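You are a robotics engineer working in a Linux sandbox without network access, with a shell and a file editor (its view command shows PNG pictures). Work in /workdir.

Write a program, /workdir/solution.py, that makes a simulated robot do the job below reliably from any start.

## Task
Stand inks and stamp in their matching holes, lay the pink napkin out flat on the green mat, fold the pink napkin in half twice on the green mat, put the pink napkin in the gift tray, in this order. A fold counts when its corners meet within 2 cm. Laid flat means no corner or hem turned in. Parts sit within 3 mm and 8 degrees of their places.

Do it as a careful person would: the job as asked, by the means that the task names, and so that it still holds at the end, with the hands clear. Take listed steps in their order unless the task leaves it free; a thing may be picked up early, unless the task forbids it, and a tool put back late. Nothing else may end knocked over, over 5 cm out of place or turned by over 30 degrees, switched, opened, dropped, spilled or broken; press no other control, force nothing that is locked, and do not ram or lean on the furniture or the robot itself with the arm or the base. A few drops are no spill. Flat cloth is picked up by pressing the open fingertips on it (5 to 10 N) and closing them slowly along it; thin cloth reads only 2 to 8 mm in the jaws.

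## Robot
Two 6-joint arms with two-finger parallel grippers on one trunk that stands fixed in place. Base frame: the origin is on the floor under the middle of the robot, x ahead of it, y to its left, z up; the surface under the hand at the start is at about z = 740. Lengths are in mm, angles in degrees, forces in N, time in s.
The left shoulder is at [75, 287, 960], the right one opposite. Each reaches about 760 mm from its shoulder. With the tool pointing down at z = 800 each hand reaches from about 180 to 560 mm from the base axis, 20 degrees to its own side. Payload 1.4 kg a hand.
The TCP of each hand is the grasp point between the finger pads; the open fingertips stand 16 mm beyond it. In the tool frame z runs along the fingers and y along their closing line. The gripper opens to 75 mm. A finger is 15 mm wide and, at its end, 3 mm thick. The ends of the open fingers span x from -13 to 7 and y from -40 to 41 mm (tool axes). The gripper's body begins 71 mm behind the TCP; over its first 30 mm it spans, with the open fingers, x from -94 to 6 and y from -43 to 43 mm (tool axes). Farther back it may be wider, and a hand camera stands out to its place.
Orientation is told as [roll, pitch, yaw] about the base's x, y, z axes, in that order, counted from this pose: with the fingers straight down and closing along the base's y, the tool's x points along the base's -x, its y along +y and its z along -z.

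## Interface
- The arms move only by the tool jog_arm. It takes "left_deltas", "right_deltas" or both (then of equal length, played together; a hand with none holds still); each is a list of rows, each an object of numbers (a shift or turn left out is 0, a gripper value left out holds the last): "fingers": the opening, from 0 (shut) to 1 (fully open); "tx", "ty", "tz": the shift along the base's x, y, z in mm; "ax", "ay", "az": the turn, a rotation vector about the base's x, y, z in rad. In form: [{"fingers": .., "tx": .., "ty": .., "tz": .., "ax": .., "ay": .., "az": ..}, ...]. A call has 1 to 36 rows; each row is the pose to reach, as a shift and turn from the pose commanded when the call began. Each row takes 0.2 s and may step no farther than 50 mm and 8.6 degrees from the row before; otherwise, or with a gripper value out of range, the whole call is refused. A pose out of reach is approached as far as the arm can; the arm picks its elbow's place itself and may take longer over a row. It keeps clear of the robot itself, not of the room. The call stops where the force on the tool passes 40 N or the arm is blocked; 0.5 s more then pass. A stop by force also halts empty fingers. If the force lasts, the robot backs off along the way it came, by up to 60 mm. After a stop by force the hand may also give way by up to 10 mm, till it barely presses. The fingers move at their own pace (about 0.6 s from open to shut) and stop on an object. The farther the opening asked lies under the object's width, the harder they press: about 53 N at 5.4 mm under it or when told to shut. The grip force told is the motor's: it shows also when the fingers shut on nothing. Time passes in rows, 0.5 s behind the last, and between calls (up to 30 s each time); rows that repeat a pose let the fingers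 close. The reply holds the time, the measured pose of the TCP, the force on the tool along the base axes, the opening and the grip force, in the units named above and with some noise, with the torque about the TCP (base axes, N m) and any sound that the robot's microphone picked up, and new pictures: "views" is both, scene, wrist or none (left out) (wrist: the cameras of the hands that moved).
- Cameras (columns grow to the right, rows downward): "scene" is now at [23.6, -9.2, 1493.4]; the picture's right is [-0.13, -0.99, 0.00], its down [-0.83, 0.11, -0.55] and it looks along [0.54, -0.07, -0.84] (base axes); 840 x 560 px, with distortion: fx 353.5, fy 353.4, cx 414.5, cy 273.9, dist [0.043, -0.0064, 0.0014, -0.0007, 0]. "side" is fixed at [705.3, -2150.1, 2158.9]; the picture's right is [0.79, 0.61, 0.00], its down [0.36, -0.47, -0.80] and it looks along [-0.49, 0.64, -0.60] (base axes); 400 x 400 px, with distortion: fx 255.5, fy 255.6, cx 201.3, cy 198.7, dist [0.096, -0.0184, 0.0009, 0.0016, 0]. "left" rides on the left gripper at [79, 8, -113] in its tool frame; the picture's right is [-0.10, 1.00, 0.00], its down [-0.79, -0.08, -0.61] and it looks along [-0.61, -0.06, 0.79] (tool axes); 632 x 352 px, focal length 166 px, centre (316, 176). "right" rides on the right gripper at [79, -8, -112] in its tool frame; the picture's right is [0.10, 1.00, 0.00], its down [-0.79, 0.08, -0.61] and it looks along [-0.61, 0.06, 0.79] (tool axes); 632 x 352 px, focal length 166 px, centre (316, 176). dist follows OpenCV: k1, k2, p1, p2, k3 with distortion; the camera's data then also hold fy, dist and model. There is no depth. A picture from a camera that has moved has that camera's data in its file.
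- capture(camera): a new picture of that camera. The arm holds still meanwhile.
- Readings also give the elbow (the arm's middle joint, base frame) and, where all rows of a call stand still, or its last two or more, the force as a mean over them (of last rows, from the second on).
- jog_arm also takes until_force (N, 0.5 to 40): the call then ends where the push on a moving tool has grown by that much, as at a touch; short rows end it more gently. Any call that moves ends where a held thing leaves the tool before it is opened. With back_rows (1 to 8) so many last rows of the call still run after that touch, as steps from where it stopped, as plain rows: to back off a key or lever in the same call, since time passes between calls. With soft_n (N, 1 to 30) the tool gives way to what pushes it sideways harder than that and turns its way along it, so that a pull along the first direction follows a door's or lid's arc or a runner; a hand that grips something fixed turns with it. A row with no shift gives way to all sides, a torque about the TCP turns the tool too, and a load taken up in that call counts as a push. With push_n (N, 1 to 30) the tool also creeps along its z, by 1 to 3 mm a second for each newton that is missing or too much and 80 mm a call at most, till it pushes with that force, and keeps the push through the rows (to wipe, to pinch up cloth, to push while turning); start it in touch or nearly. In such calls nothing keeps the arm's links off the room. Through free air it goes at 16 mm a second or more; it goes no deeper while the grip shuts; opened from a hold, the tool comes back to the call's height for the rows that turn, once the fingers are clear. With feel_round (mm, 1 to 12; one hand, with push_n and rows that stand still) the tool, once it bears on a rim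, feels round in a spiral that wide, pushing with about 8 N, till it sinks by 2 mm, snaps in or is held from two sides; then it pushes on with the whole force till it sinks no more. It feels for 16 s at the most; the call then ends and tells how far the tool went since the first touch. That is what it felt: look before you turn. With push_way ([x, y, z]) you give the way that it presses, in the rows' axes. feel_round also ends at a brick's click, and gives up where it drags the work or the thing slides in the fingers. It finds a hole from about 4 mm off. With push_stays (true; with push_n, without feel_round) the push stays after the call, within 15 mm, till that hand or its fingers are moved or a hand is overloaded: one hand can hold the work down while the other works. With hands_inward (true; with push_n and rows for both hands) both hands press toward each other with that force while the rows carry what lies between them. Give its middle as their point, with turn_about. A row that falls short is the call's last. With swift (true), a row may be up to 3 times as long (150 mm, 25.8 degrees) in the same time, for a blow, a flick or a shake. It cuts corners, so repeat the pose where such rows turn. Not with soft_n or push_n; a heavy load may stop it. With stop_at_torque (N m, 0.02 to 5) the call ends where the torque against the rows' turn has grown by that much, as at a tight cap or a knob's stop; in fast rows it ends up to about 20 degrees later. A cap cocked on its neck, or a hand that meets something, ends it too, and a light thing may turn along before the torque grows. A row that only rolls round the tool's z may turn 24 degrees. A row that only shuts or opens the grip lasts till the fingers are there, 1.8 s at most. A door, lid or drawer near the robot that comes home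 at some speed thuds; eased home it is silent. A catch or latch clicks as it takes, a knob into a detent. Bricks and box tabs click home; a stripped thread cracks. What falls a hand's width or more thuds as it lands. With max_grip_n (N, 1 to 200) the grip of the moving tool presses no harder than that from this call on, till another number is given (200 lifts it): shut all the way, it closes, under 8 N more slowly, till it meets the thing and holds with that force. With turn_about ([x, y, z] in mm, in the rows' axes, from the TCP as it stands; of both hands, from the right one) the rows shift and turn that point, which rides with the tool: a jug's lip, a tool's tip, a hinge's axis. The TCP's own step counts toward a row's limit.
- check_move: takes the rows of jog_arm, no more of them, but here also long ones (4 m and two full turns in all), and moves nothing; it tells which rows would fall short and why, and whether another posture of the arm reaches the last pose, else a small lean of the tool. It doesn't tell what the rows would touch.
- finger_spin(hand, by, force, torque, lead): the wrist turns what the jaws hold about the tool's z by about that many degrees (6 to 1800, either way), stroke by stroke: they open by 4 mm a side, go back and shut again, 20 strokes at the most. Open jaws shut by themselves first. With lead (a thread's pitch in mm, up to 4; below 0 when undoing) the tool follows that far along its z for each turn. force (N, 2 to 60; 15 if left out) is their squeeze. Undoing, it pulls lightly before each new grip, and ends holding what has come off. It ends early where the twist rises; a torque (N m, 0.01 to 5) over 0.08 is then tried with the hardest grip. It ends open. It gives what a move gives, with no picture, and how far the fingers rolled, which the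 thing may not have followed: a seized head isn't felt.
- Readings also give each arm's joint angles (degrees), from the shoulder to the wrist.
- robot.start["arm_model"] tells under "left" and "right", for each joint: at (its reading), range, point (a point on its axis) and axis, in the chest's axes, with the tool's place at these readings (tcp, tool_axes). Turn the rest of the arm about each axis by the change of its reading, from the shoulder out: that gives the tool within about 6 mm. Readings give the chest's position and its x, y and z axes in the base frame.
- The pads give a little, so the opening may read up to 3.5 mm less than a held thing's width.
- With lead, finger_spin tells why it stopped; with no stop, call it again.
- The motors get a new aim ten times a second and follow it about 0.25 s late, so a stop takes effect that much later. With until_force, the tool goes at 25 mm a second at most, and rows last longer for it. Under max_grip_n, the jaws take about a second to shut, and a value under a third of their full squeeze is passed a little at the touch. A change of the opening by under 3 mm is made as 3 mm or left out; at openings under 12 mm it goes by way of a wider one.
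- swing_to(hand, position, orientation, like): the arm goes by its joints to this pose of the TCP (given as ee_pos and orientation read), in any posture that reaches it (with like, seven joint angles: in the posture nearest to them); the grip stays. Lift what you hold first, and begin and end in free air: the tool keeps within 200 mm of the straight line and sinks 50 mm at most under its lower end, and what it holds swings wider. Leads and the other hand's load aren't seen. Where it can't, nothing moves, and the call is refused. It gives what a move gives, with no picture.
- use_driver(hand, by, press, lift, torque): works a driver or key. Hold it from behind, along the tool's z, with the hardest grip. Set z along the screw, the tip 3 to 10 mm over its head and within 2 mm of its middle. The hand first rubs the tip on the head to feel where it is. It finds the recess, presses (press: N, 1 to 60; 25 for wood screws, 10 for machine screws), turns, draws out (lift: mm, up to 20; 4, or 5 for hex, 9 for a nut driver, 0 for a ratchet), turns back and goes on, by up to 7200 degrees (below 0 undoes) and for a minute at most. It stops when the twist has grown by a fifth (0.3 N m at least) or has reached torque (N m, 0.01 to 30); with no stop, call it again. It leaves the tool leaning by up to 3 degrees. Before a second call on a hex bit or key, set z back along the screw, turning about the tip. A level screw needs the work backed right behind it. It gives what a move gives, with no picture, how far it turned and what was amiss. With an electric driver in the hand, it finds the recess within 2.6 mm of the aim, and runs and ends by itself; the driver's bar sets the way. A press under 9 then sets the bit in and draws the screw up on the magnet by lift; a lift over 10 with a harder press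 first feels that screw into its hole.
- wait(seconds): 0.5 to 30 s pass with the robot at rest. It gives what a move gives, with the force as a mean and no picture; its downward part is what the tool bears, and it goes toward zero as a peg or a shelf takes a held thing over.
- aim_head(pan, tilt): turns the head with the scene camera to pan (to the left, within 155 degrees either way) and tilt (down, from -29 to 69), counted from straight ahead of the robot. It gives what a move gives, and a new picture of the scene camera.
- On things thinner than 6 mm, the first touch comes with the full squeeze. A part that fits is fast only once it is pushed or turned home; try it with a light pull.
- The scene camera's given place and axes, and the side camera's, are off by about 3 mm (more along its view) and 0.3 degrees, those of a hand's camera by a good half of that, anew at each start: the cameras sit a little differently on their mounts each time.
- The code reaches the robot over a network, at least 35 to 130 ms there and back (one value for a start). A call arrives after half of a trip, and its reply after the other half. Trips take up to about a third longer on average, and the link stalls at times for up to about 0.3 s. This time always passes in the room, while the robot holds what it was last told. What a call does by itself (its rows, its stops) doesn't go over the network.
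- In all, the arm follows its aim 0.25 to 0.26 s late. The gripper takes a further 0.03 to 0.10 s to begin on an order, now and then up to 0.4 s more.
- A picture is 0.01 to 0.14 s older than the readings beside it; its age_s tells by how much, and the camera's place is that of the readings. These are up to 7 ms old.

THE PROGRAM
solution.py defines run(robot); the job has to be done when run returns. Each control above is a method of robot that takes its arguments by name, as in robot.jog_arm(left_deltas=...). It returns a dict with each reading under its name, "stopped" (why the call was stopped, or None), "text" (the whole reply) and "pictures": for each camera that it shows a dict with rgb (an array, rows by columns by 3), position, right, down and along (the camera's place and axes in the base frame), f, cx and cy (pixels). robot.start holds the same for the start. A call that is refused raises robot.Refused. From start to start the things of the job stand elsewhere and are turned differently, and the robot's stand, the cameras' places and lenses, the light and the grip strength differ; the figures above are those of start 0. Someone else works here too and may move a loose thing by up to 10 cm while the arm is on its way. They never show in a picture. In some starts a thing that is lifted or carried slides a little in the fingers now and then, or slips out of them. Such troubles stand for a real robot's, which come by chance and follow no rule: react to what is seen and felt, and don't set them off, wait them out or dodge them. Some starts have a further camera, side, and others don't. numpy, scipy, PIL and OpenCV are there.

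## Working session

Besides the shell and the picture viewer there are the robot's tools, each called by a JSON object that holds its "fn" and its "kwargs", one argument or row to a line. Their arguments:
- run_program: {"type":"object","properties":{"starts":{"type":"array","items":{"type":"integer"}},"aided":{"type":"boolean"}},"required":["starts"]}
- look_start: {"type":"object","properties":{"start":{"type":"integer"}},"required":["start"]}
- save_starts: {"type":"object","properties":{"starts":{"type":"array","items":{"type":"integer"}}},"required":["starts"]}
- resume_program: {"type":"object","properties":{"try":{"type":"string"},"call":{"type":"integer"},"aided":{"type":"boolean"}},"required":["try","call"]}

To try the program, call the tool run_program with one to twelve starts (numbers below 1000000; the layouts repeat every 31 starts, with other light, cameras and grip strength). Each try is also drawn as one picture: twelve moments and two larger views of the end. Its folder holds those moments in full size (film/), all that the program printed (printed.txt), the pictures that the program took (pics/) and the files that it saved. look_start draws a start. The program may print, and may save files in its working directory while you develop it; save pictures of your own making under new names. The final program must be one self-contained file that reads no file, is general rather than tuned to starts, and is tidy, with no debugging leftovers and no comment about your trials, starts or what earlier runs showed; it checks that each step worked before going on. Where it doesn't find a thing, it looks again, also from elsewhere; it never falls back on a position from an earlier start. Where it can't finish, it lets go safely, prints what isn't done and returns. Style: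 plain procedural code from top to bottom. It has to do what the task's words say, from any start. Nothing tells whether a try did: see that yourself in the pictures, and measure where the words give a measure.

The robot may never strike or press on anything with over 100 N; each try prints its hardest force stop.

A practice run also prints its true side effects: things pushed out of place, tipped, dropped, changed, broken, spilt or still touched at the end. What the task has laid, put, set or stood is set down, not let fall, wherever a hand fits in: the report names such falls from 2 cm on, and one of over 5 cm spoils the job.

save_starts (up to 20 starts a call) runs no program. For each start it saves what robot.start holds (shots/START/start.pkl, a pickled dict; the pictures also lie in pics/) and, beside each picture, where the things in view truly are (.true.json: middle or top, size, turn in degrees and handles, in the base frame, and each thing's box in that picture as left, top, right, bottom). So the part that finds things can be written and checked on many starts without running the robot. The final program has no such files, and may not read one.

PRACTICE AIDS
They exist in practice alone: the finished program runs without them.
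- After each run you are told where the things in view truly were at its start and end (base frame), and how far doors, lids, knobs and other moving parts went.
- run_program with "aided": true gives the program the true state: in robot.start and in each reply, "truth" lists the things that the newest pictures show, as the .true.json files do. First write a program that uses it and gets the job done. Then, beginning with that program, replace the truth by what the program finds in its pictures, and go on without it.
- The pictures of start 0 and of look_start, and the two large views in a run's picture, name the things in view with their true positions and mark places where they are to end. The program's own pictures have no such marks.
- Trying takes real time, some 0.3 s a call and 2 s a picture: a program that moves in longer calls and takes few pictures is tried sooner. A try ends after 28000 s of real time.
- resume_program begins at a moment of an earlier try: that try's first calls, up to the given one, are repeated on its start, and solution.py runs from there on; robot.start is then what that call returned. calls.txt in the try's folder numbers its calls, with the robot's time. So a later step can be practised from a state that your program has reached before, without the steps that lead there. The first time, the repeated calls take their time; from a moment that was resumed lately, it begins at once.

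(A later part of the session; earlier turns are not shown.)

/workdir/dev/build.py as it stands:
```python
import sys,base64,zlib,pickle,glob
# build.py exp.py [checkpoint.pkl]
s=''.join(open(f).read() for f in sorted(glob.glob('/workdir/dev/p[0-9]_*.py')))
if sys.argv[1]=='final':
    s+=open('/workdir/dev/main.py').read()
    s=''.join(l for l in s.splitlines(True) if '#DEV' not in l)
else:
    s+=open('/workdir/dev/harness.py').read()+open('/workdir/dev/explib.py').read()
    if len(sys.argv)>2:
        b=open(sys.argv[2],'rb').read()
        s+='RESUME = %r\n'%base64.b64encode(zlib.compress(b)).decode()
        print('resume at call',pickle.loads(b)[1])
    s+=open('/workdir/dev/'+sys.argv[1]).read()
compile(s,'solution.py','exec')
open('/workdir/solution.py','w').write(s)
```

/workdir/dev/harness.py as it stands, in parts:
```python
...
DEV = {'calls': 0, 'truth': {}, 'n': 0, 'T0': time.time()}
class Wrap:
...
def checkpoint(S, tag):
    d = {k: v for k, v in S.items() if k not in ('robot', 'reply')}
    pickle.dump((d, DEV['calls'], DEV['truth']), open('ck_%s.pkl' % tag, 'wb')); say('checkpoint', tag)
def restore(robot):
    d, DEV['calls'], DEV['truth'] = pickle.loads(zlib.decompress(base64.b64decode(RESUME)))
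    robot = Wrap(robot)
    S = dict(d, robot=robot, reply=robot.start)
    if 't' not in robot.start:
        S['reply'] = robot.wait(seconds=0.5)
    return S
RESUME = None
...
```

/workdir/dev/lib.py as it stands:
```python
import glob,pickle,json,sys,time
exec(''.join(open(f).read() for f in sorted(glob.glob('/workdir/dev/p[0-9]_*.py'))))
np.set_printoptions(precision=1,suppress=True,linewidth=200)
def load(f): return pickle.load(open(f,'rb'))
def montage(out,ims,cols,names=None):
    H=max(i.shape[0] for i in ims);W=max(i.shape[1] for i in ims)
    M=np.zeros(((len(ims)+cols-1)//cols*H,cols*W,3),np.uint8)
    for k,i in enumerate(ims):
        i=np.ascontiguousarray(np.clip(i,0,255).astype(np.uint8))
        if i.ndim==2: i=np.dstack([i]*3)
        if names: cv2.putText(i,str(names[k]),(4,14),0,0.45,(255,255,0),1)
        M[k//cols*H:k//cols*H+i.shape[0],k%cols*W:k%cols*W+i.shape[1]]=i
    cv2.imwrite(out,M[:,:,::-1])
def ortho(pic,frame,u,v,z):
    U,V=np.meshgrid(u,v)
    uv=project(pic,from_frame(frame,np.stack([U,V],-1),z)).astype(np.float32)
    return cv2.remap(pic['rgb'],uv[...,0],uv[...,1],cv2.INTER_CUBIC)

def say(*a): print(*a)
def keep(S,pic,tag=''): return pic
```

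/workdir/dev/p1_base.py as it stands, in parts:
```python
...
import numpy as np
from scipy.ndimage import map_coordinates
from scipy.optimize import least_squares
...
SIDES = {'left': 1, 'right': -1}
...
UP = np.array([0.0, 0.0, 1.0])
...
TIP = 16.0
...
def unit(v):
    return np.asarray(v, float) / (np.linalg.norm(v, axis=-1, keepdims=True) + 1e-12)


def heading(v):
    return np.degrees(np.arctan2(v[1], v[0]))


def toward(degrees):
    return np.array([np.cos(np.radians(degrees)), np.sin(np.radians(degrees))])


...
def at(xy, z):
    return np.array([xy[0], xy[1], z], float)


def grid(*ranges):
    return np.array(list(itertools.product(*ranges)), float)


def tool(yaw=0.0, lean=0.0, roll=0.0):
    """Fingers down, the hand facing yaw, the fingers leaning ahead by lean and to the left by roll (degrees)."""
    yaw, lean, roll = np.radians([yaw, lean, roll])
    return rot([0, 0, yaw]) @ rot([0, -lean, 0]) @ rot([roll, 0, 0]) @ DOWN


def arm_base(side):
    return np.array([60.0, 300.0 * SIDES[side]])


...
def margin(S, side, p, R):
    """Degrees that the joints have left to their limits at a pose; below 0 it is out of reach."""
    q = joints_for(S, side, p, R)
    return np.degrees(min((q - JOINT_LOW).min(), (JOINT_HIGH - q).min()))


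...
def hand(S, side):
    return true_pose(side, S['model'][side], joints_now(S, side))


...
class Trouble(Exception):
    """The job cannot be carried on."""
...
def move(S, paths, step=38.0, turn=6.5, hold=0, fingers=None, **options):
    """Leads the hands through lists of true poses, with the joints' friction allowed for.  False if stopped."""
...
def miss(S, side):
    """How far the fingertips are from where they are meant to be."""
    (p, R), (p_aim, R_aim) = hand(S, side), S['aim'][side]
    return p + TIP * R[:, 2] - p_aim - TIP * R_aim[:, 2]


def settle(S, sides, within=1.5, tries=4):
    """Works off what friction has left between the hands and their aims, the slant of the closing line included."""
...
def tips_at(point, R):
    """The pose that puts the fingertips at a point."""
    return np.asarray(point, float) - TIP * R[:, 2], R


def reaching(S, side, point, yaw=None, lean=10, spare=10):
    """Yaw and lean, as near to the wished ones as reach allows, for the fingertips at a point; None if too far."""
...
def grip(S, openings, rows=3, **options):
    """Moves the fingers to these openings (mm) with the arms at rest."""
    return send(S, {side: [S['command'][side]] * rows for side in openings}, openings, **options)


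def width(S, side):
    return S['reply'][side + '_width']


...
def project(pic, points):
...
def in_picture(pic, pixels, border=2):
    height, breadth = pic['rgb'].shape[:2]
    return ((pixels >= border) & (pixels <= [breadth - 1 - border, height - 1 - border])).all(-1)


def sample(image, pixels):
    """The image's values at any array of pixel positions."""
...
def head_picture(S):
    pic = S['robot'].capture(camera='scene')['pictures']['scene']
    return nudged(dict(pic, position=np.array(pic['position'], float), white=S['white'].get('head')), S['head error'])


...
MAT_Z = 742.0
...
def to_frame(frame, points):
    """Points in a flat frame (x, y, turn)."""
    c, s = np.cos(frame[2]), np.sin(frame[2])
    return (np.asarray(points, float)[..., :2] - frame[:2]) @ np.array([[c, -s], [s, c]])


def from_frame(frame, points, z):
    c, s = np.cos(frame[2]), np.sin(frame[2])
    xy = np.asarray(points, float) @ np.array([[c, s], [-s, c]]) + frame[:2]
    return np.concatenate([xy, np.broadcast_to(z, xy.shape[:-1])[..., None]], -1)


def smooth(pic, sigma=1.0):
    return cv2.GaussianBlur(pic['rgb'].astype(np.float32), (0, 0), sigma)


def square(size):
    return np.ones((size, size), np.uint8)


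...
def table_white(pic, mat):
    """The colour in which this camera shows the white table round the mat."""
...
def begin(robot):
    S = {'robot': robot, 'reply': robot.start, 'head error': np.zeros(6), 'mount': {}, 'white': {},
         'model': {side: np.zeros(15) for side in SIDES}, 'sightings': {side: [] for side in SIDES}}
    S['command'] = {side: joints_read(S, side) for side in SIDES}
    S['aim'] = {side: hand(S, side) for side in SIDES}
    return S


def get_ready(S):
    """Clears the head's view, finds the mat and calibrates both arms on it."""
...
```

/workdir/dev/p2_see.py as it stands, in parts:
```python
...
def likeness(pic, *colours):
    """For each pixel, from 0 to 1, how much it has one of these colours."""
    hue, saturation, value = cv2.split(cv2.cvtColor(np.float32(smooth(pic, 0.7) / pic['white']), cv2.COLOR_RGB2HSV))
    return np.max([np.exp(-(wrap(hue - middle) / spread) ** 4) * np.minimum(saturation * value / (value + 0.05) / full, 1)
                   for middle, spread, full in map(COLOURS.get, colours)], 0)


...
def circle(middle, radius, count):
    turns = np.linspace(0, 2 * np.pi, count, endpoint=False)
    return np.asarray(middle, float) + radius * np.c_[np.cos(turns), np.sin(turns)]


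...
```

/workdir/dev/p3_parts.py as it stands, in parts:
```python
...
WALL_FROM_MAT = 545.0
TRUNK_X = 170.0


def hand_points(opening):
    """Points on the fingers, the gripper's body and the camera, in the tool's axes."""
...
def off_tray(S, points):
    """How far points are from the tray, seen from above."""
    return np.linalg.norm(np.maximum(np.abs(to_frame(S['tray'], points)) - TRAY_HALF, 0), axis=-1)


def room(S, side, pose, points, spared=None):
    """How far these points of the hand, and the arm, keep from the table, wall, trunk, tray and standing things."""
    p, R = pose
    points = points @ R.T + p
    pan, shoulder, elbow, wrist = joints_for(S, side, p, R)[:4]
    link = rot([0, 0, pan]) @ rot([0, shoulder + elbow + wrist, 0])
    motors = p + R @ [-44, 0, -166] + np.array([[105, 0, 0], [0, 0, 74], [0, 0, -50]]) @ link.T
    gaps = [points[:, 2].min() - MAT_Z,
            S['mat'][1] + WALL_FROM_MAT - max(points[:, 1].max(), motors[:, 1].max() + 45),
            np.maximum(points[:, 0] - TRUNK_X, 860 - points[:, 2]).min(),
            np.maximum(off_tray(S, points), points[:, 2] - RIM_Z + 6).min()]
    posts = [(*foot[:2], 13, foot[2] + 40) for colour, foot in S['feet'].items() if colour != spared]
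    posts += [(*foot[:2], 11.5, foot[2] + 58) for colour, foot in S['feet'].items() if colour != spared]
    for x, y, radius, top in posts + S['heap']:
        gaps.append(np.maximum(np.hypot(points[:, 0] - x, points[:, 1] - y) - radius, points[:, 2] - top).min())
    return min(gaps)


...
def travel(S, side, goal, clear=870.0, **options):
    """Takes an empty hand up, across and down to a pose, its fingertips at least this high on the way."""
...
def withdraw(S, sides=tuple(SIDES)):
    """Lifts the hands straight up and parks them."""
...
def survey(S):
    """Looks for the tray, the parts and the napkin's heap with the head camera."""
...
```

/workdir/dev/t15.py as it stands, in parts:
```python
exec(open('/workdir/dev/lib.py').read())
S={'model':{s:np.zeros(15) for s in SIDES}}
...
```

{"fn": "run_program", "kwargs": {
  "starts": [2],
  "aided": true
}}

```text
start 2: the program ran to its end; ended at 35 s after 481 calls; force stops 0; side effects: none; picture: runs/020_start2/film.png
truly, at the start (base frame, mm): gift tray middle [388.0, 220.0, 754.0], turned -149.0 degrees; blue ink bottle middle [219.0, -226.0, 769.0], turned 35.0 degrees; red ink bottle middle [311.0, -356.0, 769.0], turned 108.0 degrees; yellow ink bottle middle [404.0, -383.0, 769.0], turned -34.0 degrees; green ink bottle middle [259.0, -396.0, 769.0], turned 0.0 degrees; snowflake stamp middle [424.0, -454.0, 767.0], turned 18.0 degrees; pink napkin middle [561.0, -326.0, 756.0], its own corners [[530.0, -233.0, 744.0], [513.0, -313.0, 741.0], [552.0, -492.0, 741.0], [644.0, -270.0, 741.0]], 32% lying open; green mat top [425.0, -100.0, 742.0], turned -90.0 degrees; gift tray top [405.0, 194.0, 746.0], turned -149.0 degrees
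truly, at the end (base frame, mm): gift tray middle [388.0, 220.0, 754.0], turned -149.0 degrees; blue ink bottle middle [219.0, -226.0, 769.0], turned 35.0 degrees; red ink bottle middle [311.0, -356.0, 769.0], turned 108.0 degrees; yellow ink bottle middle [404.0, -383.0, 769.0], turned -34.0 degrees; green ink bottle middle [259.0, -396.0, 769.0], turned 0.0 degrees; snowflake stamp middle [424.0, -454.0, 767.0], turned 18.0 degrees; pink napkin middle [561.0, -326.0, 756.0], its own corners [[530.0, -233.0, 744.0], [513.0, -313.0, 741.0], [552.0, -492.0, 741.0], [644.0, -270.0, 741.0]], 32% lying open; green mat top [425.0, -100.0, 742.0], turned -90.0 degrees; gift tray top [405.0, 194.0, 746.0], turned -149.0 degrees; green album page middle [347.0, -615.0, 755.0], turned -87.0 degrees
0 0 -100 [260, 172, 172, 172, 172, 108, 108, 108]
0 0 -280 [260, 204, 204, 212, 228, 220, 196, 108]
0 10 -100 [292, 284, 188, 188, 180, 108, 108, 108]
0 10 -280 [292, 284, 228, 228, 252, 244, 228, 108]
0 20 -100 [308, 308, 308, 204, 188, 108, 108, 108]
0 20 -280 [308, 308, 308, 244, 252, 276, 260, 108]
0 35 -100 [324, 332, 332, 332, 204, 172, 108, 108]
0 35 -280 [324, 332, 332, 332, 268, 284, 292, 108]
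45 10 -100 [252, 244, 228, 228, 212, 140, 108, 108]
45 10 -280 [252, 252, 220, 220, 212, 164, 164, 108]
90 0 -100 [228, 228, 228, 228, 212, 108, 108, 108]
90 0 -280 [228, 228, 228, 228, 212, 188, 188, 108]
```

```bash
cd /workdir; python3 - <<'E'
s=open('dev/p3_parts.py').read()
s=s.replace("TRUNK_X = 170.0\n","TRUNK_X = 165.0\nTRUNK_Z = 842.0\n")
s=s.replace("""    p, R = pose
    points = points @ R.T + p
""","""    p, R = pose
    body, points = points[:, 2] < -60, points @ R.T + p
""")
s=s.replace("gaps = [points[:, 2].min() - MAT_Z,","gaps = [points[body, 2].min() - MAT_Z,")
s=s.replace("np.maximum(points[:, 0] - TRUNK_X, 860 - points[:, 2]).min(),","np.maximum(points[:, 0] - TRUNK_X, points[:, 2] - TRUNK_Z).min(),\n            np.linalg.norm(points[:, :2] - arm_base(side), axis=1).min() - 62,")
open('dev/p3_parts.py','w').write(s)
E
cat > dev/p4_cloth.py <<'E'


# ---------------------------------------------------------------- seeing the napkin

NAPKIN = 312.0
CLOTH_Z = 744.0


def resampled(line, spacing=2.0):
    closed = np.vstack([line, line[:1]])
    run = np.r_[0, np.cumsum(np.linalg.norm(np.diff(closed, axis=0), axis=1))]
    return np.stack([np.interp(np.arange(0, run[-1], spacing), run, closed[:, k]) for k in (0, 1)], 1)


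def napkin_outline(pic, mat, z=CLOTH_Z):
    """The napkin's outline at a height, anticlockwise with a point every 2 mm, or None."""
    low = mat[:2] + [-300, -640]
    cells = low + 2.0 * np.moveaxis(np.indices((350, 600)), 0, -1)
    pixels = project(pic, np.dstack([cells, np.full(cells.shape[:2], z)]))
    mask = ((sample(likeness(pic, 'pink'), pixels) > 0.5) & in_picture(pic, pixels)).astype(np.uint8)
    mask = cv2.morphologyEx(cv2.morphologyEx(mask, cv2.MORPH_CLOSE, square(3)), cv2.MORPH_OPEN, square(3))
    line = max(cv2.findContours(mask, cv2.RETR_EXTERNAL, cv2.CHAIN_APPROX_NONE)[0], key=cv2.contourArea, default=None)
    if line is None or cv2.contourArea(line) < 1000:
        return None
    line = low + 2.0 * line[:, 0, ::-1]
    line = resampled(gaussian_filter1d(line, 1.5, axis=0, mode='wrap')[::1 if area(line) > 0 else -1])
    outward = unit(np.roll(line, -2, 0) - np.roll(line, 2, 0))[:, ::-1] * [1, -1]
    offsets = np.arange(-7, 7.1, 1.0)
    scans = line[:, None] + outward[:, None] * offsets[:, None]
    colours = sample(smooth(pic, 0.7) / pic['white'], project(pic, np.dstack([scans, np.full(scans.shape[:2], z)])))
    redness = colours[..., 0] - colours[..., 1]
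    fall = redness[:, :-4] - redness[:, 4:]
    weights = np.maximum(fall - 0.6 * fall.max(1, keepdims=True), 0) + 1e-9
    shifts = gaussian_filter1d(weights @ offsets[2:-2] / weights.sum(1), 1.5, mode='wrap')
    return resampled(line + outward * shifts[:, None])


def area(line):
    return cv2.contourArea(np.float32(line), True)


def depth_in(line, points):
    """How far points lie inside an outline."""
    line = np.float32(line[::2])
    return np.array([cv2.pointPolygonTest(line, (float(x), float(y)), True) for x, y in points[:, :2]])


def corner_at(line, index):
    """The corner near a point of the outline: its tip, its angle, its two edges' ways and how far they run straight."""
    line = np.roll(line, -index, 0)
    ways, middles, runs = [], [], []
    for edge in (line, line[::-1]):
        middle = edge[4:22].mean(0)
        way = np.linalg.svd(edge[4:22] - middle)[2][0]
        way *= np.sign(way @ (middle - line[0]))
        run = 22
        while run < min(170, len(edge) // 2):
            chord = unit(edge[run] - edge[4])
            if np.abs((edge[4:run] - edge[4]) @ [chord[1], -chord[0]]).max() > 4:
                break
            run += 1
        ways, middles, runs = ways + [way], middles + [middle], runs + [2.0 * run]
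    angle = (heading(ways[1]) - heading(ways[0])) % 360
    tip = line[0]
    if 50 < angle < 130:
        tip = middles[0] + ways[0] * np.linalg.solve(np.c_[ways[0], -ways[1]], middles[1] - middles[0])[0]
    return {'tip': tip, 'angle': angle, 'ways': ways, 'runs': runs, 'blunt': np.linalg.norm(line - tip, axis=1).min(),
            'index': index}


def corners_of(line):
    """All corners that stick out of the outline."""
    ahead, behind = unit(np.roll(line, -12, 0) - line), unit(line - np.roll(line, 12, 0))
    turn = np.degrees(np.arctan2(behind[:, 0] * ahead[:, 1] - behind[:, 1] * ahead[:, 0], (ahead * behind).sum(1)))
    peaks = np.flatnonzero((turn == maximum_filter1d(turn, 21, mode='wrap')) & (turn > min(35, turn.max() - 1)))
    return [corner_at(line, index) for index in peaks]


def doubt(corner):
    """How unlike a flat corner of the napkin a corner of its outline is."""
    return abs(corner['angle'] - 90) + 3 * max(corner['blunt'] - 3, 0) + sum(max(90 - run, 0) for run in corner['runs']) / 4


def look_at_napkin(S, sides=tuple(SIDES), z=CLOTH_Z):
    """Takes these hands out of the way and gives the napkin's outline."""
    withdraw(S, sides)
    pic = head_picture(S)
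    line = napkin_outline(pic, S['mat'], z)
    keep(S, dict(pic, line=line), S.get('tag', ''))  #DEV
    naplog(S.get('tag', ''))  #DEV
    if line is None:
        raise Trouble('the napkin is not in view')
    return line


# ---------------------------------------------------------------- handling the napkin

def stance(S, side, xy, yaw, opening):
    """The cost and the lean with which a hand that faces yaw can press its fingertips on the table at a point."""
    points, best = hand_points(opening), (np.inf, None)
    for lean in sorted(range(-15, 55, 3), key=lambda lean: abs(lean - 4)):
        cost = abs(lean - 4) / 3
        if cost < best[0]:
            low, high = (tips_at(at(xy, MAT_Z + z), tool(yaw, lean)) for z in (-14, 60))
            spare = min(margin(S, side, *low), margin(S, side, *high))
            if spare > 3:
                gap = min(room(S, side, low, points), room(S, side, high, points))
                best = min(best, (cost + 0.6 * max(12 - spare, 0) + max(8 - gap, 0) + 20 * max(-gap, 0), lean),
                           key=lambda entry: entry[0])
    return best


def bite_near(S, side, line, target, opening=34.0, inset=13.0):
    """The best (cost, point, yaw, lean) for pinching near a target with both fingertips on the napkin."""
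    bearing = heading(target - arm_base(side))
    spots = target + grid(np.arange(-56, 57, 4), np.arange(-56, 57, 4))
    spots = spots[depth_in(line, spots) > inset]
    best = (np.inf, None, None, None)
    for turn in sorted(range(-90, 91, 15), key=abs):
        half = toward(bearing + turn + 90) * opening / 2
        good = spots[np.minimum(depth_in(line, spots + half), depth_in(line, spots - half)) > inset]
        if len(good):
            spot = good[np.linalg.norm(good - target, axis=1).argmin()]
            cost = np.linalg.norm(spot - target) / 2 + abs(turn) / 10
            if cost < best[0]:
                effort, lean = stance(S, side, spot, bearing + turn, opening)
                best = min(best, (cost + effort, spot, bearing + turn, lean), key=lambda entry: entry[0])
    return best


def pinch(S, bites, opening=34.0, z=MAT_Z):
    """Presses the open fingertips on the cloth at each (point, yaw, lean), shuts them and lifts a little."""
    def poses(height):
        return {side: tips_at(at(xy, z + height), tool(yaw, lean)) for side, (xy, yaw, lean) in bites.items()}

    for side, pose in poses(70).items():
        if np.linalg.norm(pose[0] - S['aim'][side][0]) > 70:
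            travel(S, side, pose, fingers={side: opening})
    move(S, poses(35), hold=1, fingers=dict.fromkeys(bites, opening))
    move(S, poses(10), step=15, hold=1)
    settle(S, bites, 2, 3)
    for _ in range(3):
        move(S, poses(-14), step=10, hold=2)
        if grip(S, {side: np.linspace(min(width(S, side), opening), 0, 8)[1:] for side in bites}, rows=7):
            break
    misses = [miss(S, side)[:2] for side in bites]  #DEV
    move(S, poses(28), step=12, hold=1)
    say('pinch', bites, misses, [width(S, side) for side in bites])  #DEV
    return all(holds_cloth(S, side) for side in bites)


def holds_cloth(S, side):
    return 0.5 < width(S, side) < 25


def aloft(S, side, xy, z, yaw=None, lean=4):
    """The pose with the fingertips at a point, or as near to it as the arm reaches."""
    xy = np.array(xy, float)
    while not (found := reaching(S, side, at(xy, z), yaw, lean, 7)):
        xy -= 10 * unit(xy - arm_base(side) - 450 * unit(xy - arm_base(side)))
    return tips_at(at(xy, z), tool(*found))


def best_frame(S, frames, footprint, reaches, extra=0.0):
    """Of these frames, the one where a footprint is clear of the tray and these (side, point, limit) are in reach."""
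    c, s = np.cos(frames[:, 2:]), np.sin(frames[:, 2:])

    def spread(points):
        u, v = np.array(points, float).T
        return np.dstack([frames[:, :1] + c * u - s * v, frames[:, 1:2] + s * u + c * v])

    covered = spread(resampled(np.array(footprint, float), 20))
    edge = np.maximum(S['mat'][:2] + [-205, -420] - covered, 0).max((1, 2))
    cost = extra + 3 * np.maximum(25 - off_tray(S, covered), 0).max(1) + 2 * edge
    cost += 10 * (off_tray(S, covered) < 1).sum(1)
    for side, point, limit in reaches:
        point = spread([point])[:, 0]
        far = np.linalg.norm(point - arm_base(side), axis=1)
        cost += np.maximum(far - limit, 0) ** 2 / 100 + np.maximum(260 - far, 0) + np.maximum(265 - point[:, 0], 0)
    return frames[cost.argmin()]


def lay(S, frame, ends, length, yaws):
    """Lifts the held napkin clear and lays it down, so that it trails along the frame's x from the hands' end points."""
    top, run = MAT_Z + length + 15, length + 60
    def stage(ahead, z):
        return {side: aloft(S, side, from_frame(frame, np.add(end, [ahead, 0]), 0)[:2], z, yaws[side])
                for side, end in ends.items()}

    start = stage(run - 25, top)
    rise = {}
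    for side in ends:
        p, R = S['aim'][side]
        here, there = (p + TIP * R[:, 2])[:2], start[side][0][:2]
        rise[side] = [(p + UP * 50, R), aloft(S, side, 0.6 * here + 0.4 * there, MAT_Z + 0.65 * length, yaws[side]), start[side]]
    if not move(S, rise, step=32, hold=3):
        return False
    settle(S, ends, 4, 1)
    naplog('up')  #DEV
    stages = [stage(run * share - 25 * share ** 4, MAT_Z + 22 + (top - MAT_Z - 22) * (run * share - 40) / (run - 40))
              for share in (0.8, 0.6, 0.4, 40 / run)] + [stage(0, MAT_Z + 14)]
    return (move(S, {side: [poses[side] for poses in stages] for side in ends}, step=26, hold=1)
            and all(holds_cloth(S, side) for side in ends))


def release(S, sides, opening=40.0):
    """Sets the pinched cloth down and lets it go."""
    def heights(z):
        return {side: (at(S['aim'][side][0], z - TIP * S['aim'][side][1][2, 2]), S['aim'][side][1]) for side in sides}

    move(S, heights(MAT_Z + 4), step=14, hold=1)
    grip(S, dict.fromkeys(sides, opening))
    move(S, heights(MAT_Z + 70), step=22)


def tips(S, side):
    p, R = hand(S, side)
    return (p + TIP * R[:, 2])[:2]


def frames_round(S, turns):
    return grid(np.arange(230, 700, 10), S['mat'][1] + np.arange(-420, 150, 10), np.radians(turns))


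def trail_from_corner(S, line):
    """Lays the napkin along its diagonal from a corner in the right hand.  Gives the outline, or None."""
    options = [(doubt(corner) / 2, corner['tip']) for corner in corners_of(line)]
    for _ in range(4):
        bites = [(cost, bite_near(S, 'right', line, target)) for cost, target in sorted(options, key=lambda o: o[0])[:5]]
        cost, (effort, *bite) = min(bites, key=lambda entry: entry[0] + entry[1][0])
        if effort == np.inf:
            raise Trouble('the napkin is out of reach')
        frame = best_frame(S, frames_round(S, np.arange(40, 101, 10)), [(0, 0), (260, -110), (450, 0), (260, 110)],
                           [('right', (0, 0), 350), ('right', (470, 0), 590), ('left', (330, 0), 490)])
        if not (pinch(S, {'right': bite}) and lay(S, frame, {'right': (0, 0)}, 420, {'right': None})):
            return None
        S['tag'] = 'kite'  #DEV
        line = look_at_napkin(S, ['left'])
        far = np.linalg.norm(line - tips(S, 'right'), axis=1)
        say('kite', frame, far.max())  #DEV
        if far.max() > 365:
            return line
        release(S, ['right'])
        options = [(0, line[far.argmax()])]
    return None


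def lay_between_hands(S, length, turn, footprint, reaches):
    """Lays the napkin from both hands, which keep it as taut as it lies."""
    half = np.linalg.norm(tips(S, 'left') - tips(S, 'right')) / 2
    side_of = {side: sign * np.cos(np.radians(turn)) * half for side, sign in SIDES.items()}
    reaches = reaches + [(side, (ahead, v), limit) for side, v in side_of.items() for ahead, limit in ((0, 520), (length + 35, 600))]
    frames = frames_round(S, turn + np.arange(-20, 21, 10))
    frame = best_frame(S, frames, footprint, reaches, np.abs(np.degrees(frames[:, 2]) - turn) / 2)
    say('lay', frame, half)  #DEV
    yaw = np.degrees(frame[2]) - turn
    return frame if lay(S, frame, {side: (0, v) for side, v in side_of.items()}, length, dict.fromkeys(SIDES, yaw)) else None


def open_out(S, line):
    """Works the hands to two neighbouring corners of a heaped napkin and lays it from them.  False if that fails."""
    line = trail_from_corner(S, line)
    if line is None:
        return False
    held = tips(S, 'right')
    end = corner_at(line, np.linalg.norm(line - held, axis=1).argmax())
    options = []
    for way, run in zip((1, -1), end['runs']):
        along = np.clip(run - 20, 80, 125)
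        effort, *bite = bite_near(S, 'left', line, line[(end['index'] + way * int(along / 2)) % len(line)])
        options.append((effort - along / 2, bite))
    say('end', end, options)  #DEV
    if not pinch(S, {'left': min(options, key=lambda option: option[0])[1]}):
        return False
    frame = lay_between_hands(S, 260, 0, [(0, -180), (280, -40), (280, 40), (110, 230), (0, 200)], [('left', (240, 0), 490)])
    if frame is None:
        return False
    release(S, ['left'])
    S['tag'] = 'triangle'  #DEV
    line = look_at_napkin(S, ['left'])
    effort, *bite = bite_near(S, 'left', line, line[to_frame(frame, line)[:, 0].argmax()])
    if effort == np.inf or not pinch(S, {'left': bite}):
        return False
    return lay_between_hands(S, 300, 180, [(-20, -165), (310, -165), (310, 165), (-20, 165)], []) is not None
E
sed -i 's/from scipy.ndimage import map_coordinates/from scipy.ndimage import gaussian_filter1d, map_coordinates, maximum_filter1d/' dev/p1_base.py
cat > dev/exp13.py <<'E'
def run(robot):
    if RESUME: S=restore(robot)
    else:
        S=begin(Wrap(robot));get_ready(S);S['placed']=[];survey(S);S['feet']={};S['heap']=[];checkpoint(S,'ready')
    try:
        S['tag']='heap';line=look_at_napkin(S)
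        say('open',open_out(S,line))
        release(S,[s for s in SIDES if holds_cloth(S,s)]);S['tag']='open';look_at_napkin(S)
    except Trouble as e: say('TROUBLE',e)
    checkpoint(S,'open')
E
cat >> dev/lib.py <<'E'
def naplog(tag): pass
def topview(f,size=400,scale=1.6,centre=None):
    pic,T,H,W,mat=load(f);off=mat[:2]-T['green mat_top']['top'][:2]
    line=pic.get('line');c=(line.min(0)+line.max(0))/2 if centre is None and line is not None else (mat[:2] if centre is None else centre)
    u=(size/2-np.arange(size))*scale;U,V=np.meshgrid(u,u,indexing='ij')
    uv=project(pic,from_frame(np.r_[c,0],np.stack([U,V],-1),744)).astype(np.float32)
    im=cv2.remap(pic['rgb'],uv[...,0],uv[...,1],cv2.INTER_CUBIC)
    px=lambda p:np.int32(np.round((size/2-(np.asarray(p)[...,:2]-c)/scale)[...,::-1]))
    if line is not None:
        for p in px(line[::4]): cv2.circle(im,tuple(map(int,p)),0,(0,0,255),-1)
    for k,p in enumerate(T['pink napkin']['own_corners']):
        q=tuple(map(int,px(np.array(p[:2])+off)));cv2.circle(im,q,3,(255,255,0),1);cv2.putText(im,str(k),(q[0]+4,q[1]-4),0,0.4,(255,255,0),1)
    return im,px,f.split('/')[-2][4:]+' '+f.split('/')[-1][:-4].replace('_head','')+' %.2f'%T['pink napkin']['lies_open']
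E
cat > dev/tv.py <<'E'
# tv.py out cols size scale files...
exec(open('/workdir/dev/lib.py').read())
r=[topview(f,int(sys.argv[3]),float(sys.argv[4])) for f in sys.argv[5:]]
montage(sys.argv[1],[a[0] for a in r],int(sys.argv[2]),[a[2] for a in r])
E
cat > dev/t16.py <<'E'
exec(open('/workdir/dev/lib.py').read())
ims=[]
for f in ['runs/010_start2/p099_head_.pkl','runs/007_start2/p045_head_.pkl','runs/017_start3/p294_head_survey.pkl','runs/017_start12/p297_head_survey.pkl','runs/018_start2/p118_head_fold1.pkl','runs/008_start2/p073_head_.pkl']:
    d=list(load(f));pic=d[0];mat=d[4]
    if pic.get('white') is None: pic['white']=table_white(pic,mat)
    t=time.time();pic['line']=line=napkin_outline(pic,mat);t1=time.time()
    pickle.dump(d,open('/tmp/x/y.pkl','wb'))
    im,px,name=topview('/tmp/x/y.pkl',500,1.1)
    for c in corners_of(line):
        q=tuple(map(int,px(c['tip'])));cv2.circle(im,q,2,(255,0,0),-1);cv2.putText(im,'%d %d'%(c['angle'],doubt(c)),(q[0]+4,q[1]+14),0,0.4,(255,0,0),1)
    ims.append(im);print(t1-t,time.time()-t1,area(line)/312**2)
montage('/tmp/a.png',ims,3)
E
mkdir -p /tmp/x; python3 dev/t16.py
```

```text
0.05630302429199219 0.03154563903808594 0.9574829979349934
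0.05328679084777832 0.022897720336914062 0.4098787082641439
0.05352377891540527 0.022006750106811523 0.244760990032951
0.05612063407897949 0.020738840103149414 0.3008675863870983
0.04981565475463867 0.02376079559326172 0.5102744906666701
0.05142664909362793 0.02321624755859375 0.7655677132141463
```

View /tmp/a.png

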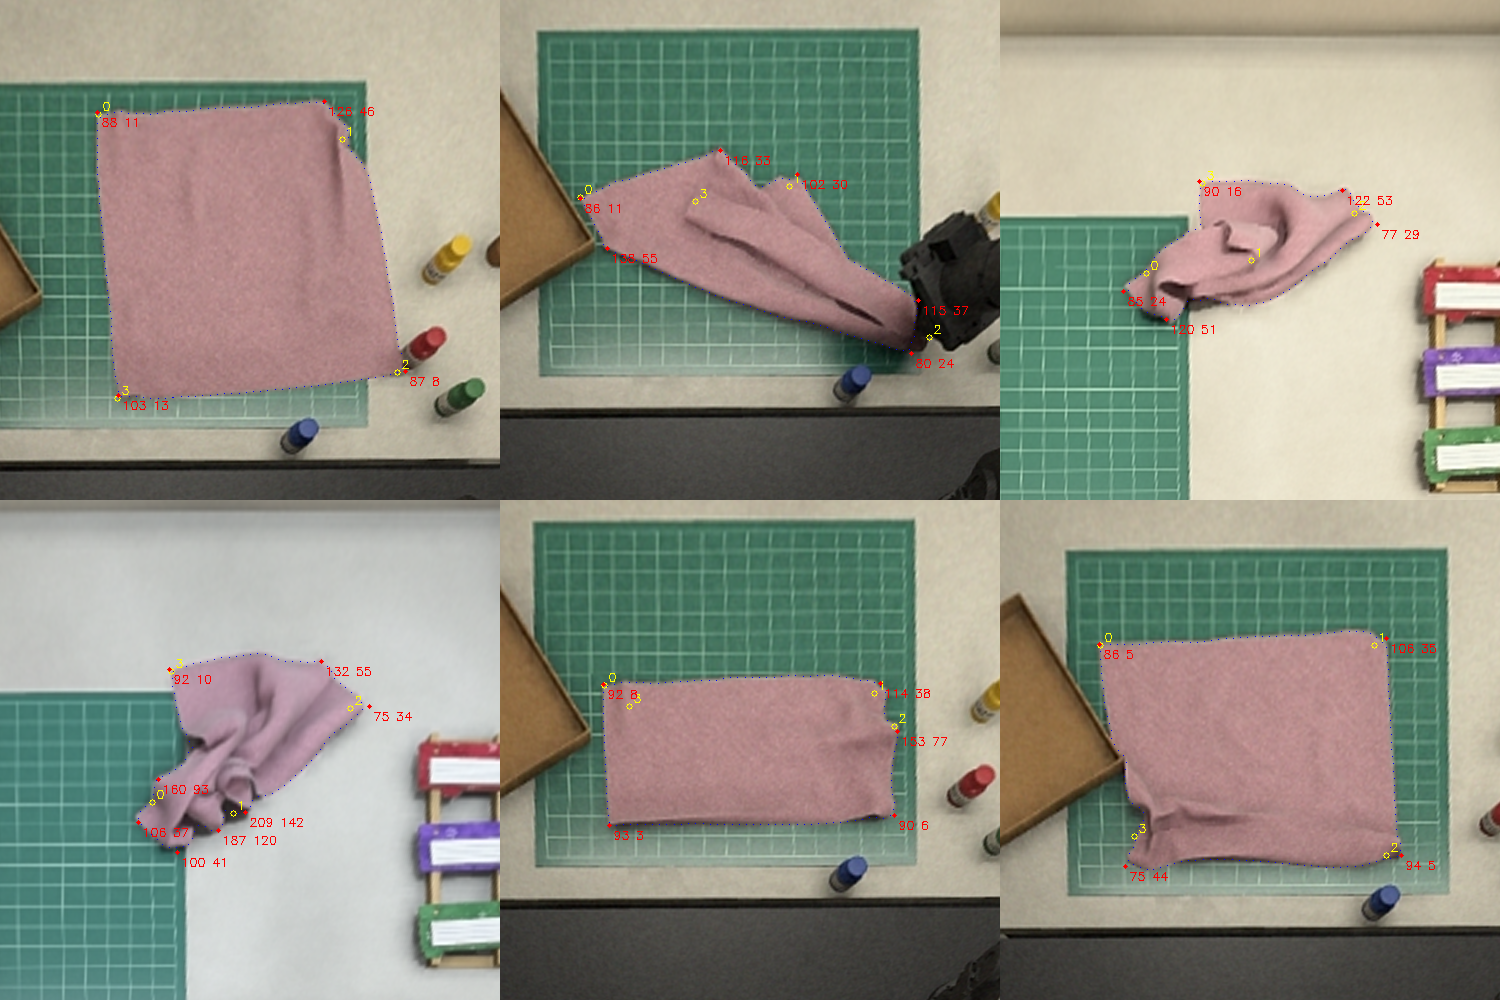

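```bash
cd /workdir; python3 dev/build.py exp13.py
```

```text
(no output)
```

{"fn": "run_program", "kwargs": {
  "starts": [0,3,5,10,12,13],
  "aided": true
}}

```text
start 0: the program crashed; ended at 57 s after 30 calls; force stops 0; side effects: none; picture: runs/021_start0/film.png
truly, at the start (base frame, mm): gift tray middle [485.0, 254.0, 754.0], turned 125.0 degrees; blue ink bottle middle [426.0, -380.0, 769.0], turned -170.0 degrees; red ink bottle middle [383.0, -316.0, 769.0], turned 7.0 degrees; yellow ink bottle middle [519.0, -343.0, 769.0], turned 130.0 degrees; green ink bottle middle [367.0, -524.0, 769.0], turned 126.0 degrees; snowflake stamp middle [317.0, -191.0, 767.0], turned -138.0 degrees; pink napkin middle [664.0, -273.0, 758.0], its own corners [[612.0, -191.0, 744.0], [620.0, -289.0, 741.0], [736.0, -416.0, 741.0], [676.0, -217.0, 756.0]], 24% lying open; green mat top [525.0, -50.0, 742.0], turned -90.0 degrees; gift tray top [459.0, 236.0, 745.0], turned 125.0 degrees; green album page middle [446.0, -565.0, 755.0], turned -87.0 degrees; purple album page middle [532.0, -565.0, 755.0], turned -88.0 degrees; ribbed drying rest middle [535.0, -565.0, 746.0], turned -90.0 degrees
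truly, at the end (base frame, mm): gift tray middle [485.0, 254.0, 754.0], turned 125.0 degrees; blue ink bottle middle [426.0, -380.0, 769.0], turned -170.0 degrees; red ink bottle middle [383.0, -316.0, 769.0], turned 7.0 degrees; yellow ink bottle middle [519.0, -343.0, 769.0], turned 130.0 degrees; green ink bottle middle [367.0, -524.0, 769.0], turned 126.0 degrees; snowflake stamp middle [317.0, -191.0, 767.0], turned -138.0 degrees; pink napkin middle [664.0, -273.0, 758.0], its own corners [[612.0, -191.0, 744.0], [620.0, -289.0, 741.0], [736.0, -416.0, 741.0], [676.0, -217.0, 756.0]], 24% lying open; green mat top [525.0, -50.0, 742.0], turned -90.0 degrees; gift tray top [459.0, 236.0, 745.0], turned 125.0 degrees; green album page middle [446.0, -565.0, 755.0], turned -87.0 degrees
[29 56s r43] checkpoint ready
[30 56s r45] heap open 0.24 top 799.0 [[612, -191, 744], [620, -289, 741], [736, -416, 741], [676, -217, 756]] 
Traceback (most recent call last):
  File "solution.py", line 1395, in run
    say('open',open_out(S,line))
               ~~~~~~~~^^^^^^^^
  File "solution.py", line 1295, in open_out
    line = trail_from_corner(S, line)
  File "solution.py", line 1268, in trail_from_corner
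    if not (pinch(S, {'right': bite}) and lay(S, frame, {'right': (0, 0)}, 420, {'right': None})):
            ~~~~~^^^^^^^^^^^^^^^^^^^^
TypeError: pinch() missing 1 required positional argument: 'opening'

start 3: the program crashed; ended at 57 s after 30 calls; force stops 0; side effects: none; picture: runs/021_start3/film.png
truly, at the start (base frame, mm): gift tray middle [474.0, 189.0, 755.0], turned -77.0 degrees; blue ink bottle middle [432.0, -309.0, 769.0], turned -1.0 degrees; red ink bottle middle [343.0, -348.0, 769.0], turned -65.0 degrees; yellow ink bottle middle [521.0, -435.0, 769.0], turned 25.0 degrees; green ink bottle middle [272.0, -208.0, 769.0], turned -44.0 degrees; snowflake stamp middle [342.0, -461.0, 767.0], turned -3.0 degrees; pink napkin middle [615.0, -313.0, 757.0], its own corners [[602.0, -212.0, 744.0], [616.0, -328.0, 746.0], [668.0, -441.0, 741.0], [701.0, -274.0, 741.0]], 25% lying open; green mat top [475.0, -50.0, 742.0], turned -90.0 degrees; gift tray top [504.0, 196.0, 746.0], turned -77.0 degrees; green album page middle [396.0, -565.0, 755.0], turned -87.0 degrees; purple album page middle [482.0, -565.0, 755.0], turned -88.0 degrees
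truly, at the end (base frame, mm): gift tray middle [474.0, 189.0, 755.0], turned -77.0 degrees; blue ink bottle middle [432.0, -309.0, 769.0], turned -1.0 degrees; red ink bottle middle [343.0, -348.0, 769.0], turned -65.0 degrees; yellow ink bottle middle [521.0, -435.0, 769.0], turned 25.0 degrees; green ink bottle middle [272.0, -208.0, 769.0], turned -44.0 degrees; snowflake stamp middle [342.0, -461.0, 767.0], turned -3.0 degrees; pink napkin middle [615.0, -313.0, 757.0], its own corners [[602.0, -212.0, 744.0], [616.0, -328.0, 746.0], [668.0, -441.0, 741.0], [701.0, -274.0, 741.0]], 25% lying open; green mat top [475.0, -50.0, 742.0], turned -90.0 degrees; gift tray top [504.0, 196.0, 746.0], turned -77.0 degrees; green album page middle [396.0, -565.0, 755.0], turned -87.0 degrees
[29 56s r46] checkpoint ready
[30 56s r47] heap open 0.25 top 797.0 [[602, -212, 744], [616, -328, 746], [668, -441, 741], [701, -274, 741]] 
Traceback (most recent call last):
  File "solution.py", line 1395, in run
    say('open',open_out(S,line))
               ~~~~~~~~^^^^^^^^
  File "solution.py", line 1295, in open_out
    line = trail_from_corner(S, line)
  File "solution.py", line 1268, in trail_from_corner
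    if not (pinch(S, {'right': bite}) and lay(S, frame, {'right': (0, 0)}, 420, {'right': None})):
            ~~~~~^^^^^^^^^^^^^^^^^^^^
TypeError: pinch() missing 1 required positional argument: 'opening'

start 5: the program crashed; ended at 57 s after 30 calls; force stops 0; side effects: none; picture: runs/021_start5/film.png
truly, at the start (base frame, mm): gift tray middle [440.0, 441.0, 754.0], turned -171.0 degrees; blue ink bottle middle [275.0, -201.0, 769.0], turned -77.0 degrees; red ink bottle middle [406.0, -221.0, 769.0], turned -121.0 degrees; yellow ink bottle middle [370.0, -312.0, 769.0], turned 100.0 degrees; green ink bottle middle [299.0, -318.0, 769.0], turned 144.0 degrees; snowflake stamp middle [328.0, -230.0, 767.0], turned -169.0 degrees; pink napkin middle [574.0, -107.0, 759.0], its own corners [[539.0, -14.0, 743.0], [517.0, -111.0, 741.0], [622.0, -247.0, 741.0], [688.0, -46.0, 741.0]], 35% lying open; green mat top [425.0, 100.0, 742.0], turned -90.0 degrees; gift tray top [445.0, 410.0, 745.0], turned -171.0 degrees; green album page middle [346.0, -415.0, 755.0], turned -87.0 degrees; purple album page middle [432.0, -415.0, 755.0], turned -88.0 degrees; ribbed drying rest middle [435.0, -415.0, 746.0], turned -90.0 degrees; red album page middle [518.0, -415.0, 755.0], turned -91.0 degrees
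truly, at the end (base frame, mm): gift tray middle [440.0, 441.0, 754.0], turned -171.0 degrees; blue ink bottle middle [275.0, -201.0, 769.0], turned -77.0 degrees; red ink bottle middle [406.0, -221.0, 769.0], turned -121.0 degrees; yellow ink bottle middle [370.0, -312.0, 769.0], turned 100.0 degrees; green ink bottle middle [299.0, -318.0, 769.0], turned 144.0 degrees; snowflake stamp middle [328.0, -230.0, 767.0], turned -169.0 degrees; pink napkin middle [574.0, -107.0, 759.0], its own corners [[539.0, -14.0, 743.0], [517.0, -111.0, 741.0], [622.0, -247.0, 741.0], [688.0, -46.0, 741.0]], 35% lying open; green mat top [425.0, 100.0, 742.0], turned -90.0 degrees; gift tray top [445.0, 410.0, 745.0], turned -171.0 degrees; green album page middle [346.0, -415.0, 755.0], turned -87.0 degrees; purple album page middle [432.0, -415.0, 755.0], turned -88.0 degrees; white album page middle [346.0, -553.0, 755.0], turned -89.0 degrees; ribbed drying rest middle [435.0, -415.0, 746.0], turned -90.0 degrees; album front cover middle [436.0, -553.0, 756.0], turned -92.0 degrees; ribbed drying rest middle [435.0, -553.0, 746.0], turned -90.0 degrees
[29 56s r44] checkpoint ready
[30 56s r46] heap open 0.35 top 803.0 [[539, -14, 743], [517, -111, 741], [622, -247, 741], [688, -46, 741]] 
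Traceback (most recent call last):
  File "solution.py", line 1395, in run
    say('open',open_out(S,line))
               ~~~~~~~~^^^^^^^^
  File "solution.py", line 1295, in open_out
    line = trail_from_corner(S, line)
  File "solution.py", line 1268, in trail_from_corner
    if not (pinch(S, {'right': bite}) and lay(S, frame, {'right': (0, 0)}, 420, {'right': None})):
            ~~~~~^^^^^^^^^^^^^^^^^^^^
TypeError: pinch() missing 1 required positional argument: 'opening'

start 10: the program crashed; ended at 57 s after 30 calls; force stops 0; side effects: none; picture: runs/021_start10/film.png
truly, at the start (base frame, mm): gift tray middle [503.0, 238.0, 754.0], turned 70.0 degrees; blue ink bottle middle [419.0, -313.0, 769.0], turned -172.0 degrees; red ink bottle middle [466.0, -386.0, 769.0], turned -72.0 degrees; yellow ink bottle middle [271.0, -216.0, 769.0], turned -107.0 degrees; green ink bottle middle [337.0, -344.0, 769.0], turned -88.0 degrees; snowflake stamp middle [257.0, -357.0, 767.0], turned -125.0 degrees; pink napkin middle [623.0, -256.0, 760.0], its own corners [[582.0, -176.0, 743.0], [571.0, -261.0, 741.0], [676.0, -394.0, 741.0], [639.0, -193.0, 749.0]], 28% lying open; green mat top [475.0, -50.0, 742.0], turned -90.0 degrees; gift tray top [474.0, 248.0, 745.0], turned 70.0 degrees; green album page middle [396.0, -565.0, 755.0], turned -87.0 degrees; white album page middle [396.0, -703.0, 755.0], turned -89.0 degrees; purple album page middle [482.0, -565.0, 755.0], turned -88.0 degrees; ribbed drying rest middle [485.0, -565.0, 746.0], turned -90.0 degrees; album front cover middle [486.0, -703.0, 756.0], turned -92.0 degrees; ribbed drying rest middle [485.0, -703.0, 746.0], turned -90.0 degrees; red album page middle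 [568.0, -565.0, 755.0], turned -91.0 degrees
truly, at the end (base frame, mm): gift tray middle [503.0, 238.0, 754.0], turned 70.0 degrees; blue ink bottle middle [419.0, -313.0, 769.0], turned -172.0 degrees; red ink bottle middle [466.0, -386.0, 769.0], turned -72.0 degrees; yellow ink bottle middle [271.0, -216.0, 769.0], turned -107.0 degrees; green ink bottle middle [337.0, -344.0, 769.0], turned -88.0 degrees; snowflake stamp middle [257.0, -357.0, 767.0], turned -125.0 degrees; pink napkin middle [623.0, -256.0, 760.0], its own corners [[582.0, -176.0, 743.0], [571.0, -261.0, 741.0], [676.0, -394.0, 741.0], [639.0, -193.0, 749.0]], 28% lying open; green mat top [475.0, -50.0, 742.0], turned -90.0 degrees; gift tray top [474.0, 248.0, 745.0], turned 70.0 degrees; green album page middle [396.0, -565.0, 755.0], turned -87.0 degrees
[29 56s r45] checkpoint ready
[30 56s r46] heap open 0.28 top 797.0 [[582, -176, 743], [571, -261, 741], [676, -394, 741], [639, -193, 749]] 
Traceback (most recent call last):
  File "solution.py", line 1395, in run
    say('open',open_out(S,line))
               ~~~~~~~~^^^^^^^^
  File "solution.py", line 1295, in open_out
    line = trail_from_corner(S, line)
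  File "solution.py", line 1268, in trail_from_corner
    if not (pinch(S, {'right': bite}) and lay(S, frame, {'right': (0, 0)}, 420, {'right': None})):
            ~~~~~^^^^^^^^^^^^^^^^^^^^
TypeError: pinch() missing 1 required positional argument: 'opening'

start 12: the program crashed; ended at 57 s after 30 calls; force stops 0; side effects: none; picture: runs/021_start12/film.png
truly, at the start (base frame, mm): gift tray middle [527.0, 440.0, 753.0], turned 86.0 degrees; blue ink bottle middle [292.0, -225.0, 769.0], turned 163.0 degrees; red ink bottle middle [413.0, -246.0, 769.0], turned 160.0 degrees; yellow ink bottle middle [461.0, -322.0, 769.0], turned -49.0 degrees; green ink bottle middle [351.0, -220.0, 769.0], turned -1.0 degrees; snowflake stamp middle [395.0, -333.0, 767.0], turned 3.0 degrees; pink napkin middle [587.0, -209.0, 758.0], its own corners [[543.0, -123.0, 744.0], [531.0, -212.0, 741.0], [647.0, -341.0, 741.0], [688.0, -144.0, 741.0]], 31% lying open; green mat top [475.0, 50.0, 742.0], turned -90.0 degrees; gift tray top [496.0, 443.0, 744.0], turned 86.0 degrees; green album page middle [396.0, -465.0, 755.0], turned -87.0 degrees; purple album page middle [482.0, -465.0, 755.0], turned -88.0 degrees
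truly, at the end (base frame, mm): gift tray middle [527.0, 440.0, 753.0], turned 86.0 degrees; blue ink bottle middle [292.0, -225.0, 769.0], turned 163.0 degrees; red ink bottle middle [413.0, -246.0, 769.0], turned 160.0 degrees; yellow ink bottle middle [461.0, -322.0, 769.0], turned -49.0 degrees; green ink bottle middle [351.0, -220.0, 769.0], turned -1.0 degrees; snowflake stamp middle [395.0, -333.0, 767.0], turned 3.0 degrees; pink napkin middle [587.0, -209.0, 758.0], its own corners [[543.0, -123.0, 744.0], [531.0, -212.0, 741.0], [647.0, -341.0, 741.0], [688.0, -144.0, 741.0]], 31% lying open; green mat top [475.0, 50.0, 742.0], turned -90.0 degrees; gift tray top [496.0, 443.0, 744.0], turned 86.0 degrees; green album page middle [396.0, -465.0, 755.0], turned -87.0 degrees; purple album page middle [482.0, -465.0, 755.0], turned -88.0 degrees; white album page middle [396.0, -603.0, 755.0], turned -89.0 degrees; ribbed drying rest middle [485.0, -465.0, 746.0], turned -90.0 degrees
[29 56s r46] checkpoint ready
[30 56s r47] heap open 0.31 top 797.0 [[543, -123, 744], [531, -212, 741], [647, -341, 741], [688, -144, 741]] 
Traceback (most recent call last):
  File "solution.py", line 1395, in run
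    say('open',open_out(S,line))
               ~~~~~~~~^^^^^^^^
  File "solution.py", line 1295, in open_out
    line = trail_from_corner(S, line)
  File "solution.py", line 1268, in trail_from_corner
    if not (pinch(S, {'right': bite}) and lay(S, frame, {'right': (0, 0)}, 420, {'right': None})):
            ~~~~~^^^^^^^^^^^^^^^^^^^^
TypeError: pinch() missing 1 required positional argument: 'opening'

start 13: the program crashed; ended at 57 s after 30 calls; force stops 0; side effects: none; picture: runs/021_start13/film.png
truly, at the start (base frame, mm): gift tray middle [424.0, 329.0, 754.0], turned -2.0 degrees; blue ink bottle middle [321.0, -279.0, 769.0], turned -85.0 degrees; red ink bottle middle [342.0, -345.0, 769.0], turned 163.0 degrees; yellow ink bottle middle [306.0, -449.0, 769.0], turned 153.0 degrees; green ink bottle middle [467.0, -261.0, 769.0], turned 113.0 degrees; snowflake stamp middle [414.0, -290.0, 767.0], turned -121.0 degrees; pink napkin middle [604.0, -270.0, 754.0], its own corners [[577.0, -184.0, 744.0], [597.0, -289.0, 741.0], [681.0, -388.0, 741.0], [679.0, -206.0, 741.0]], 28% lying open; green mat top [475.0, 0.0, 742.0], turned -90.0 degrees; gift tray top [425.0, 360.0, 745.0], turned -2.0 degrees; green album page middle [396.0, -515.0, 755.0], turned -87.0 degrees; white album page middle [396.0, -653.0, 755.0], turned -89.0 degrees; purple album page middle [482.0, -515.0, 755.0], turned -88.0 degrees; ribbed drying rest middle [485.0, -515.0, 746.0], turned -90.0 degrees; album front cover middle [486.0, -653.0, 756.0], turned -92.0 degrees; ribbed drying rest middle [485.0, -653.0, 746.0], turned -90.0 degrees; red album page middle [568.0, -515.0, 755.0], turned -91.0 degrees
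truly, at the end (base frame, mm): gift tray middle [424.0, 329.0, 754.0], turned -2.0 degrees; blue ink bottle middle [321.0, -279.0, 769.0], turned -85.0 degrees; red ink bottle middle [342.0, -345.0, 769.0], turned 163.0 degrees; yellow ink bottle middle [306.0, -449.0, 769.0], turned 153.0 degrees; green ink bottle middle [467.0, -261.0, 769.0], turned 113.0 degrees; snowflake stamp middle [414.0, -290.0, 767.0], turned -121.0 degrees; pink napkin middle [604.0, -270.0, 754.0], its own corners [[577.0, -184.0, 744.0], [597.0, -289.0, 741.0], [681.0, -388.0, 741.0], [679.0, -206.0, 741.0]], 28% lying open; green mat top [475.0, 0.0, 742.0], turned -90.0 degrees; gift tray top [425.0, 360.0, 745.0], turned -2.0 degrees; green album page middle [396.0, -515.0, 755.0], turned -87.0 degrees
[29 57s r45] checkpoint ready
[30 57s r47] heap open 0.28 top 783.0 [[577, -184, 744], [597, -289, 741], [681, -388, 741], [679, -206, 741]] 
Traceback (most recent call last):
  File "solution.py", line 1395, in run
    say('open',open_out(S,line))
               ~~~~~~~~^^^^^^^^
  File "solution.py", line 1295, in open_out
    line = trail_from_corner(S, line)
  File "solution.py", line 1268, in trail_from_corner
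    if not (pinch(S, {'right': bite}) and lay(S, frame, {'right': (0, 0)}, 420, {'right': None})):
            ~~~~~^^^^^^^^^^^^^^^^^^^^
TypeError: pinch() missing 1 required positional argument: 'opening'
```

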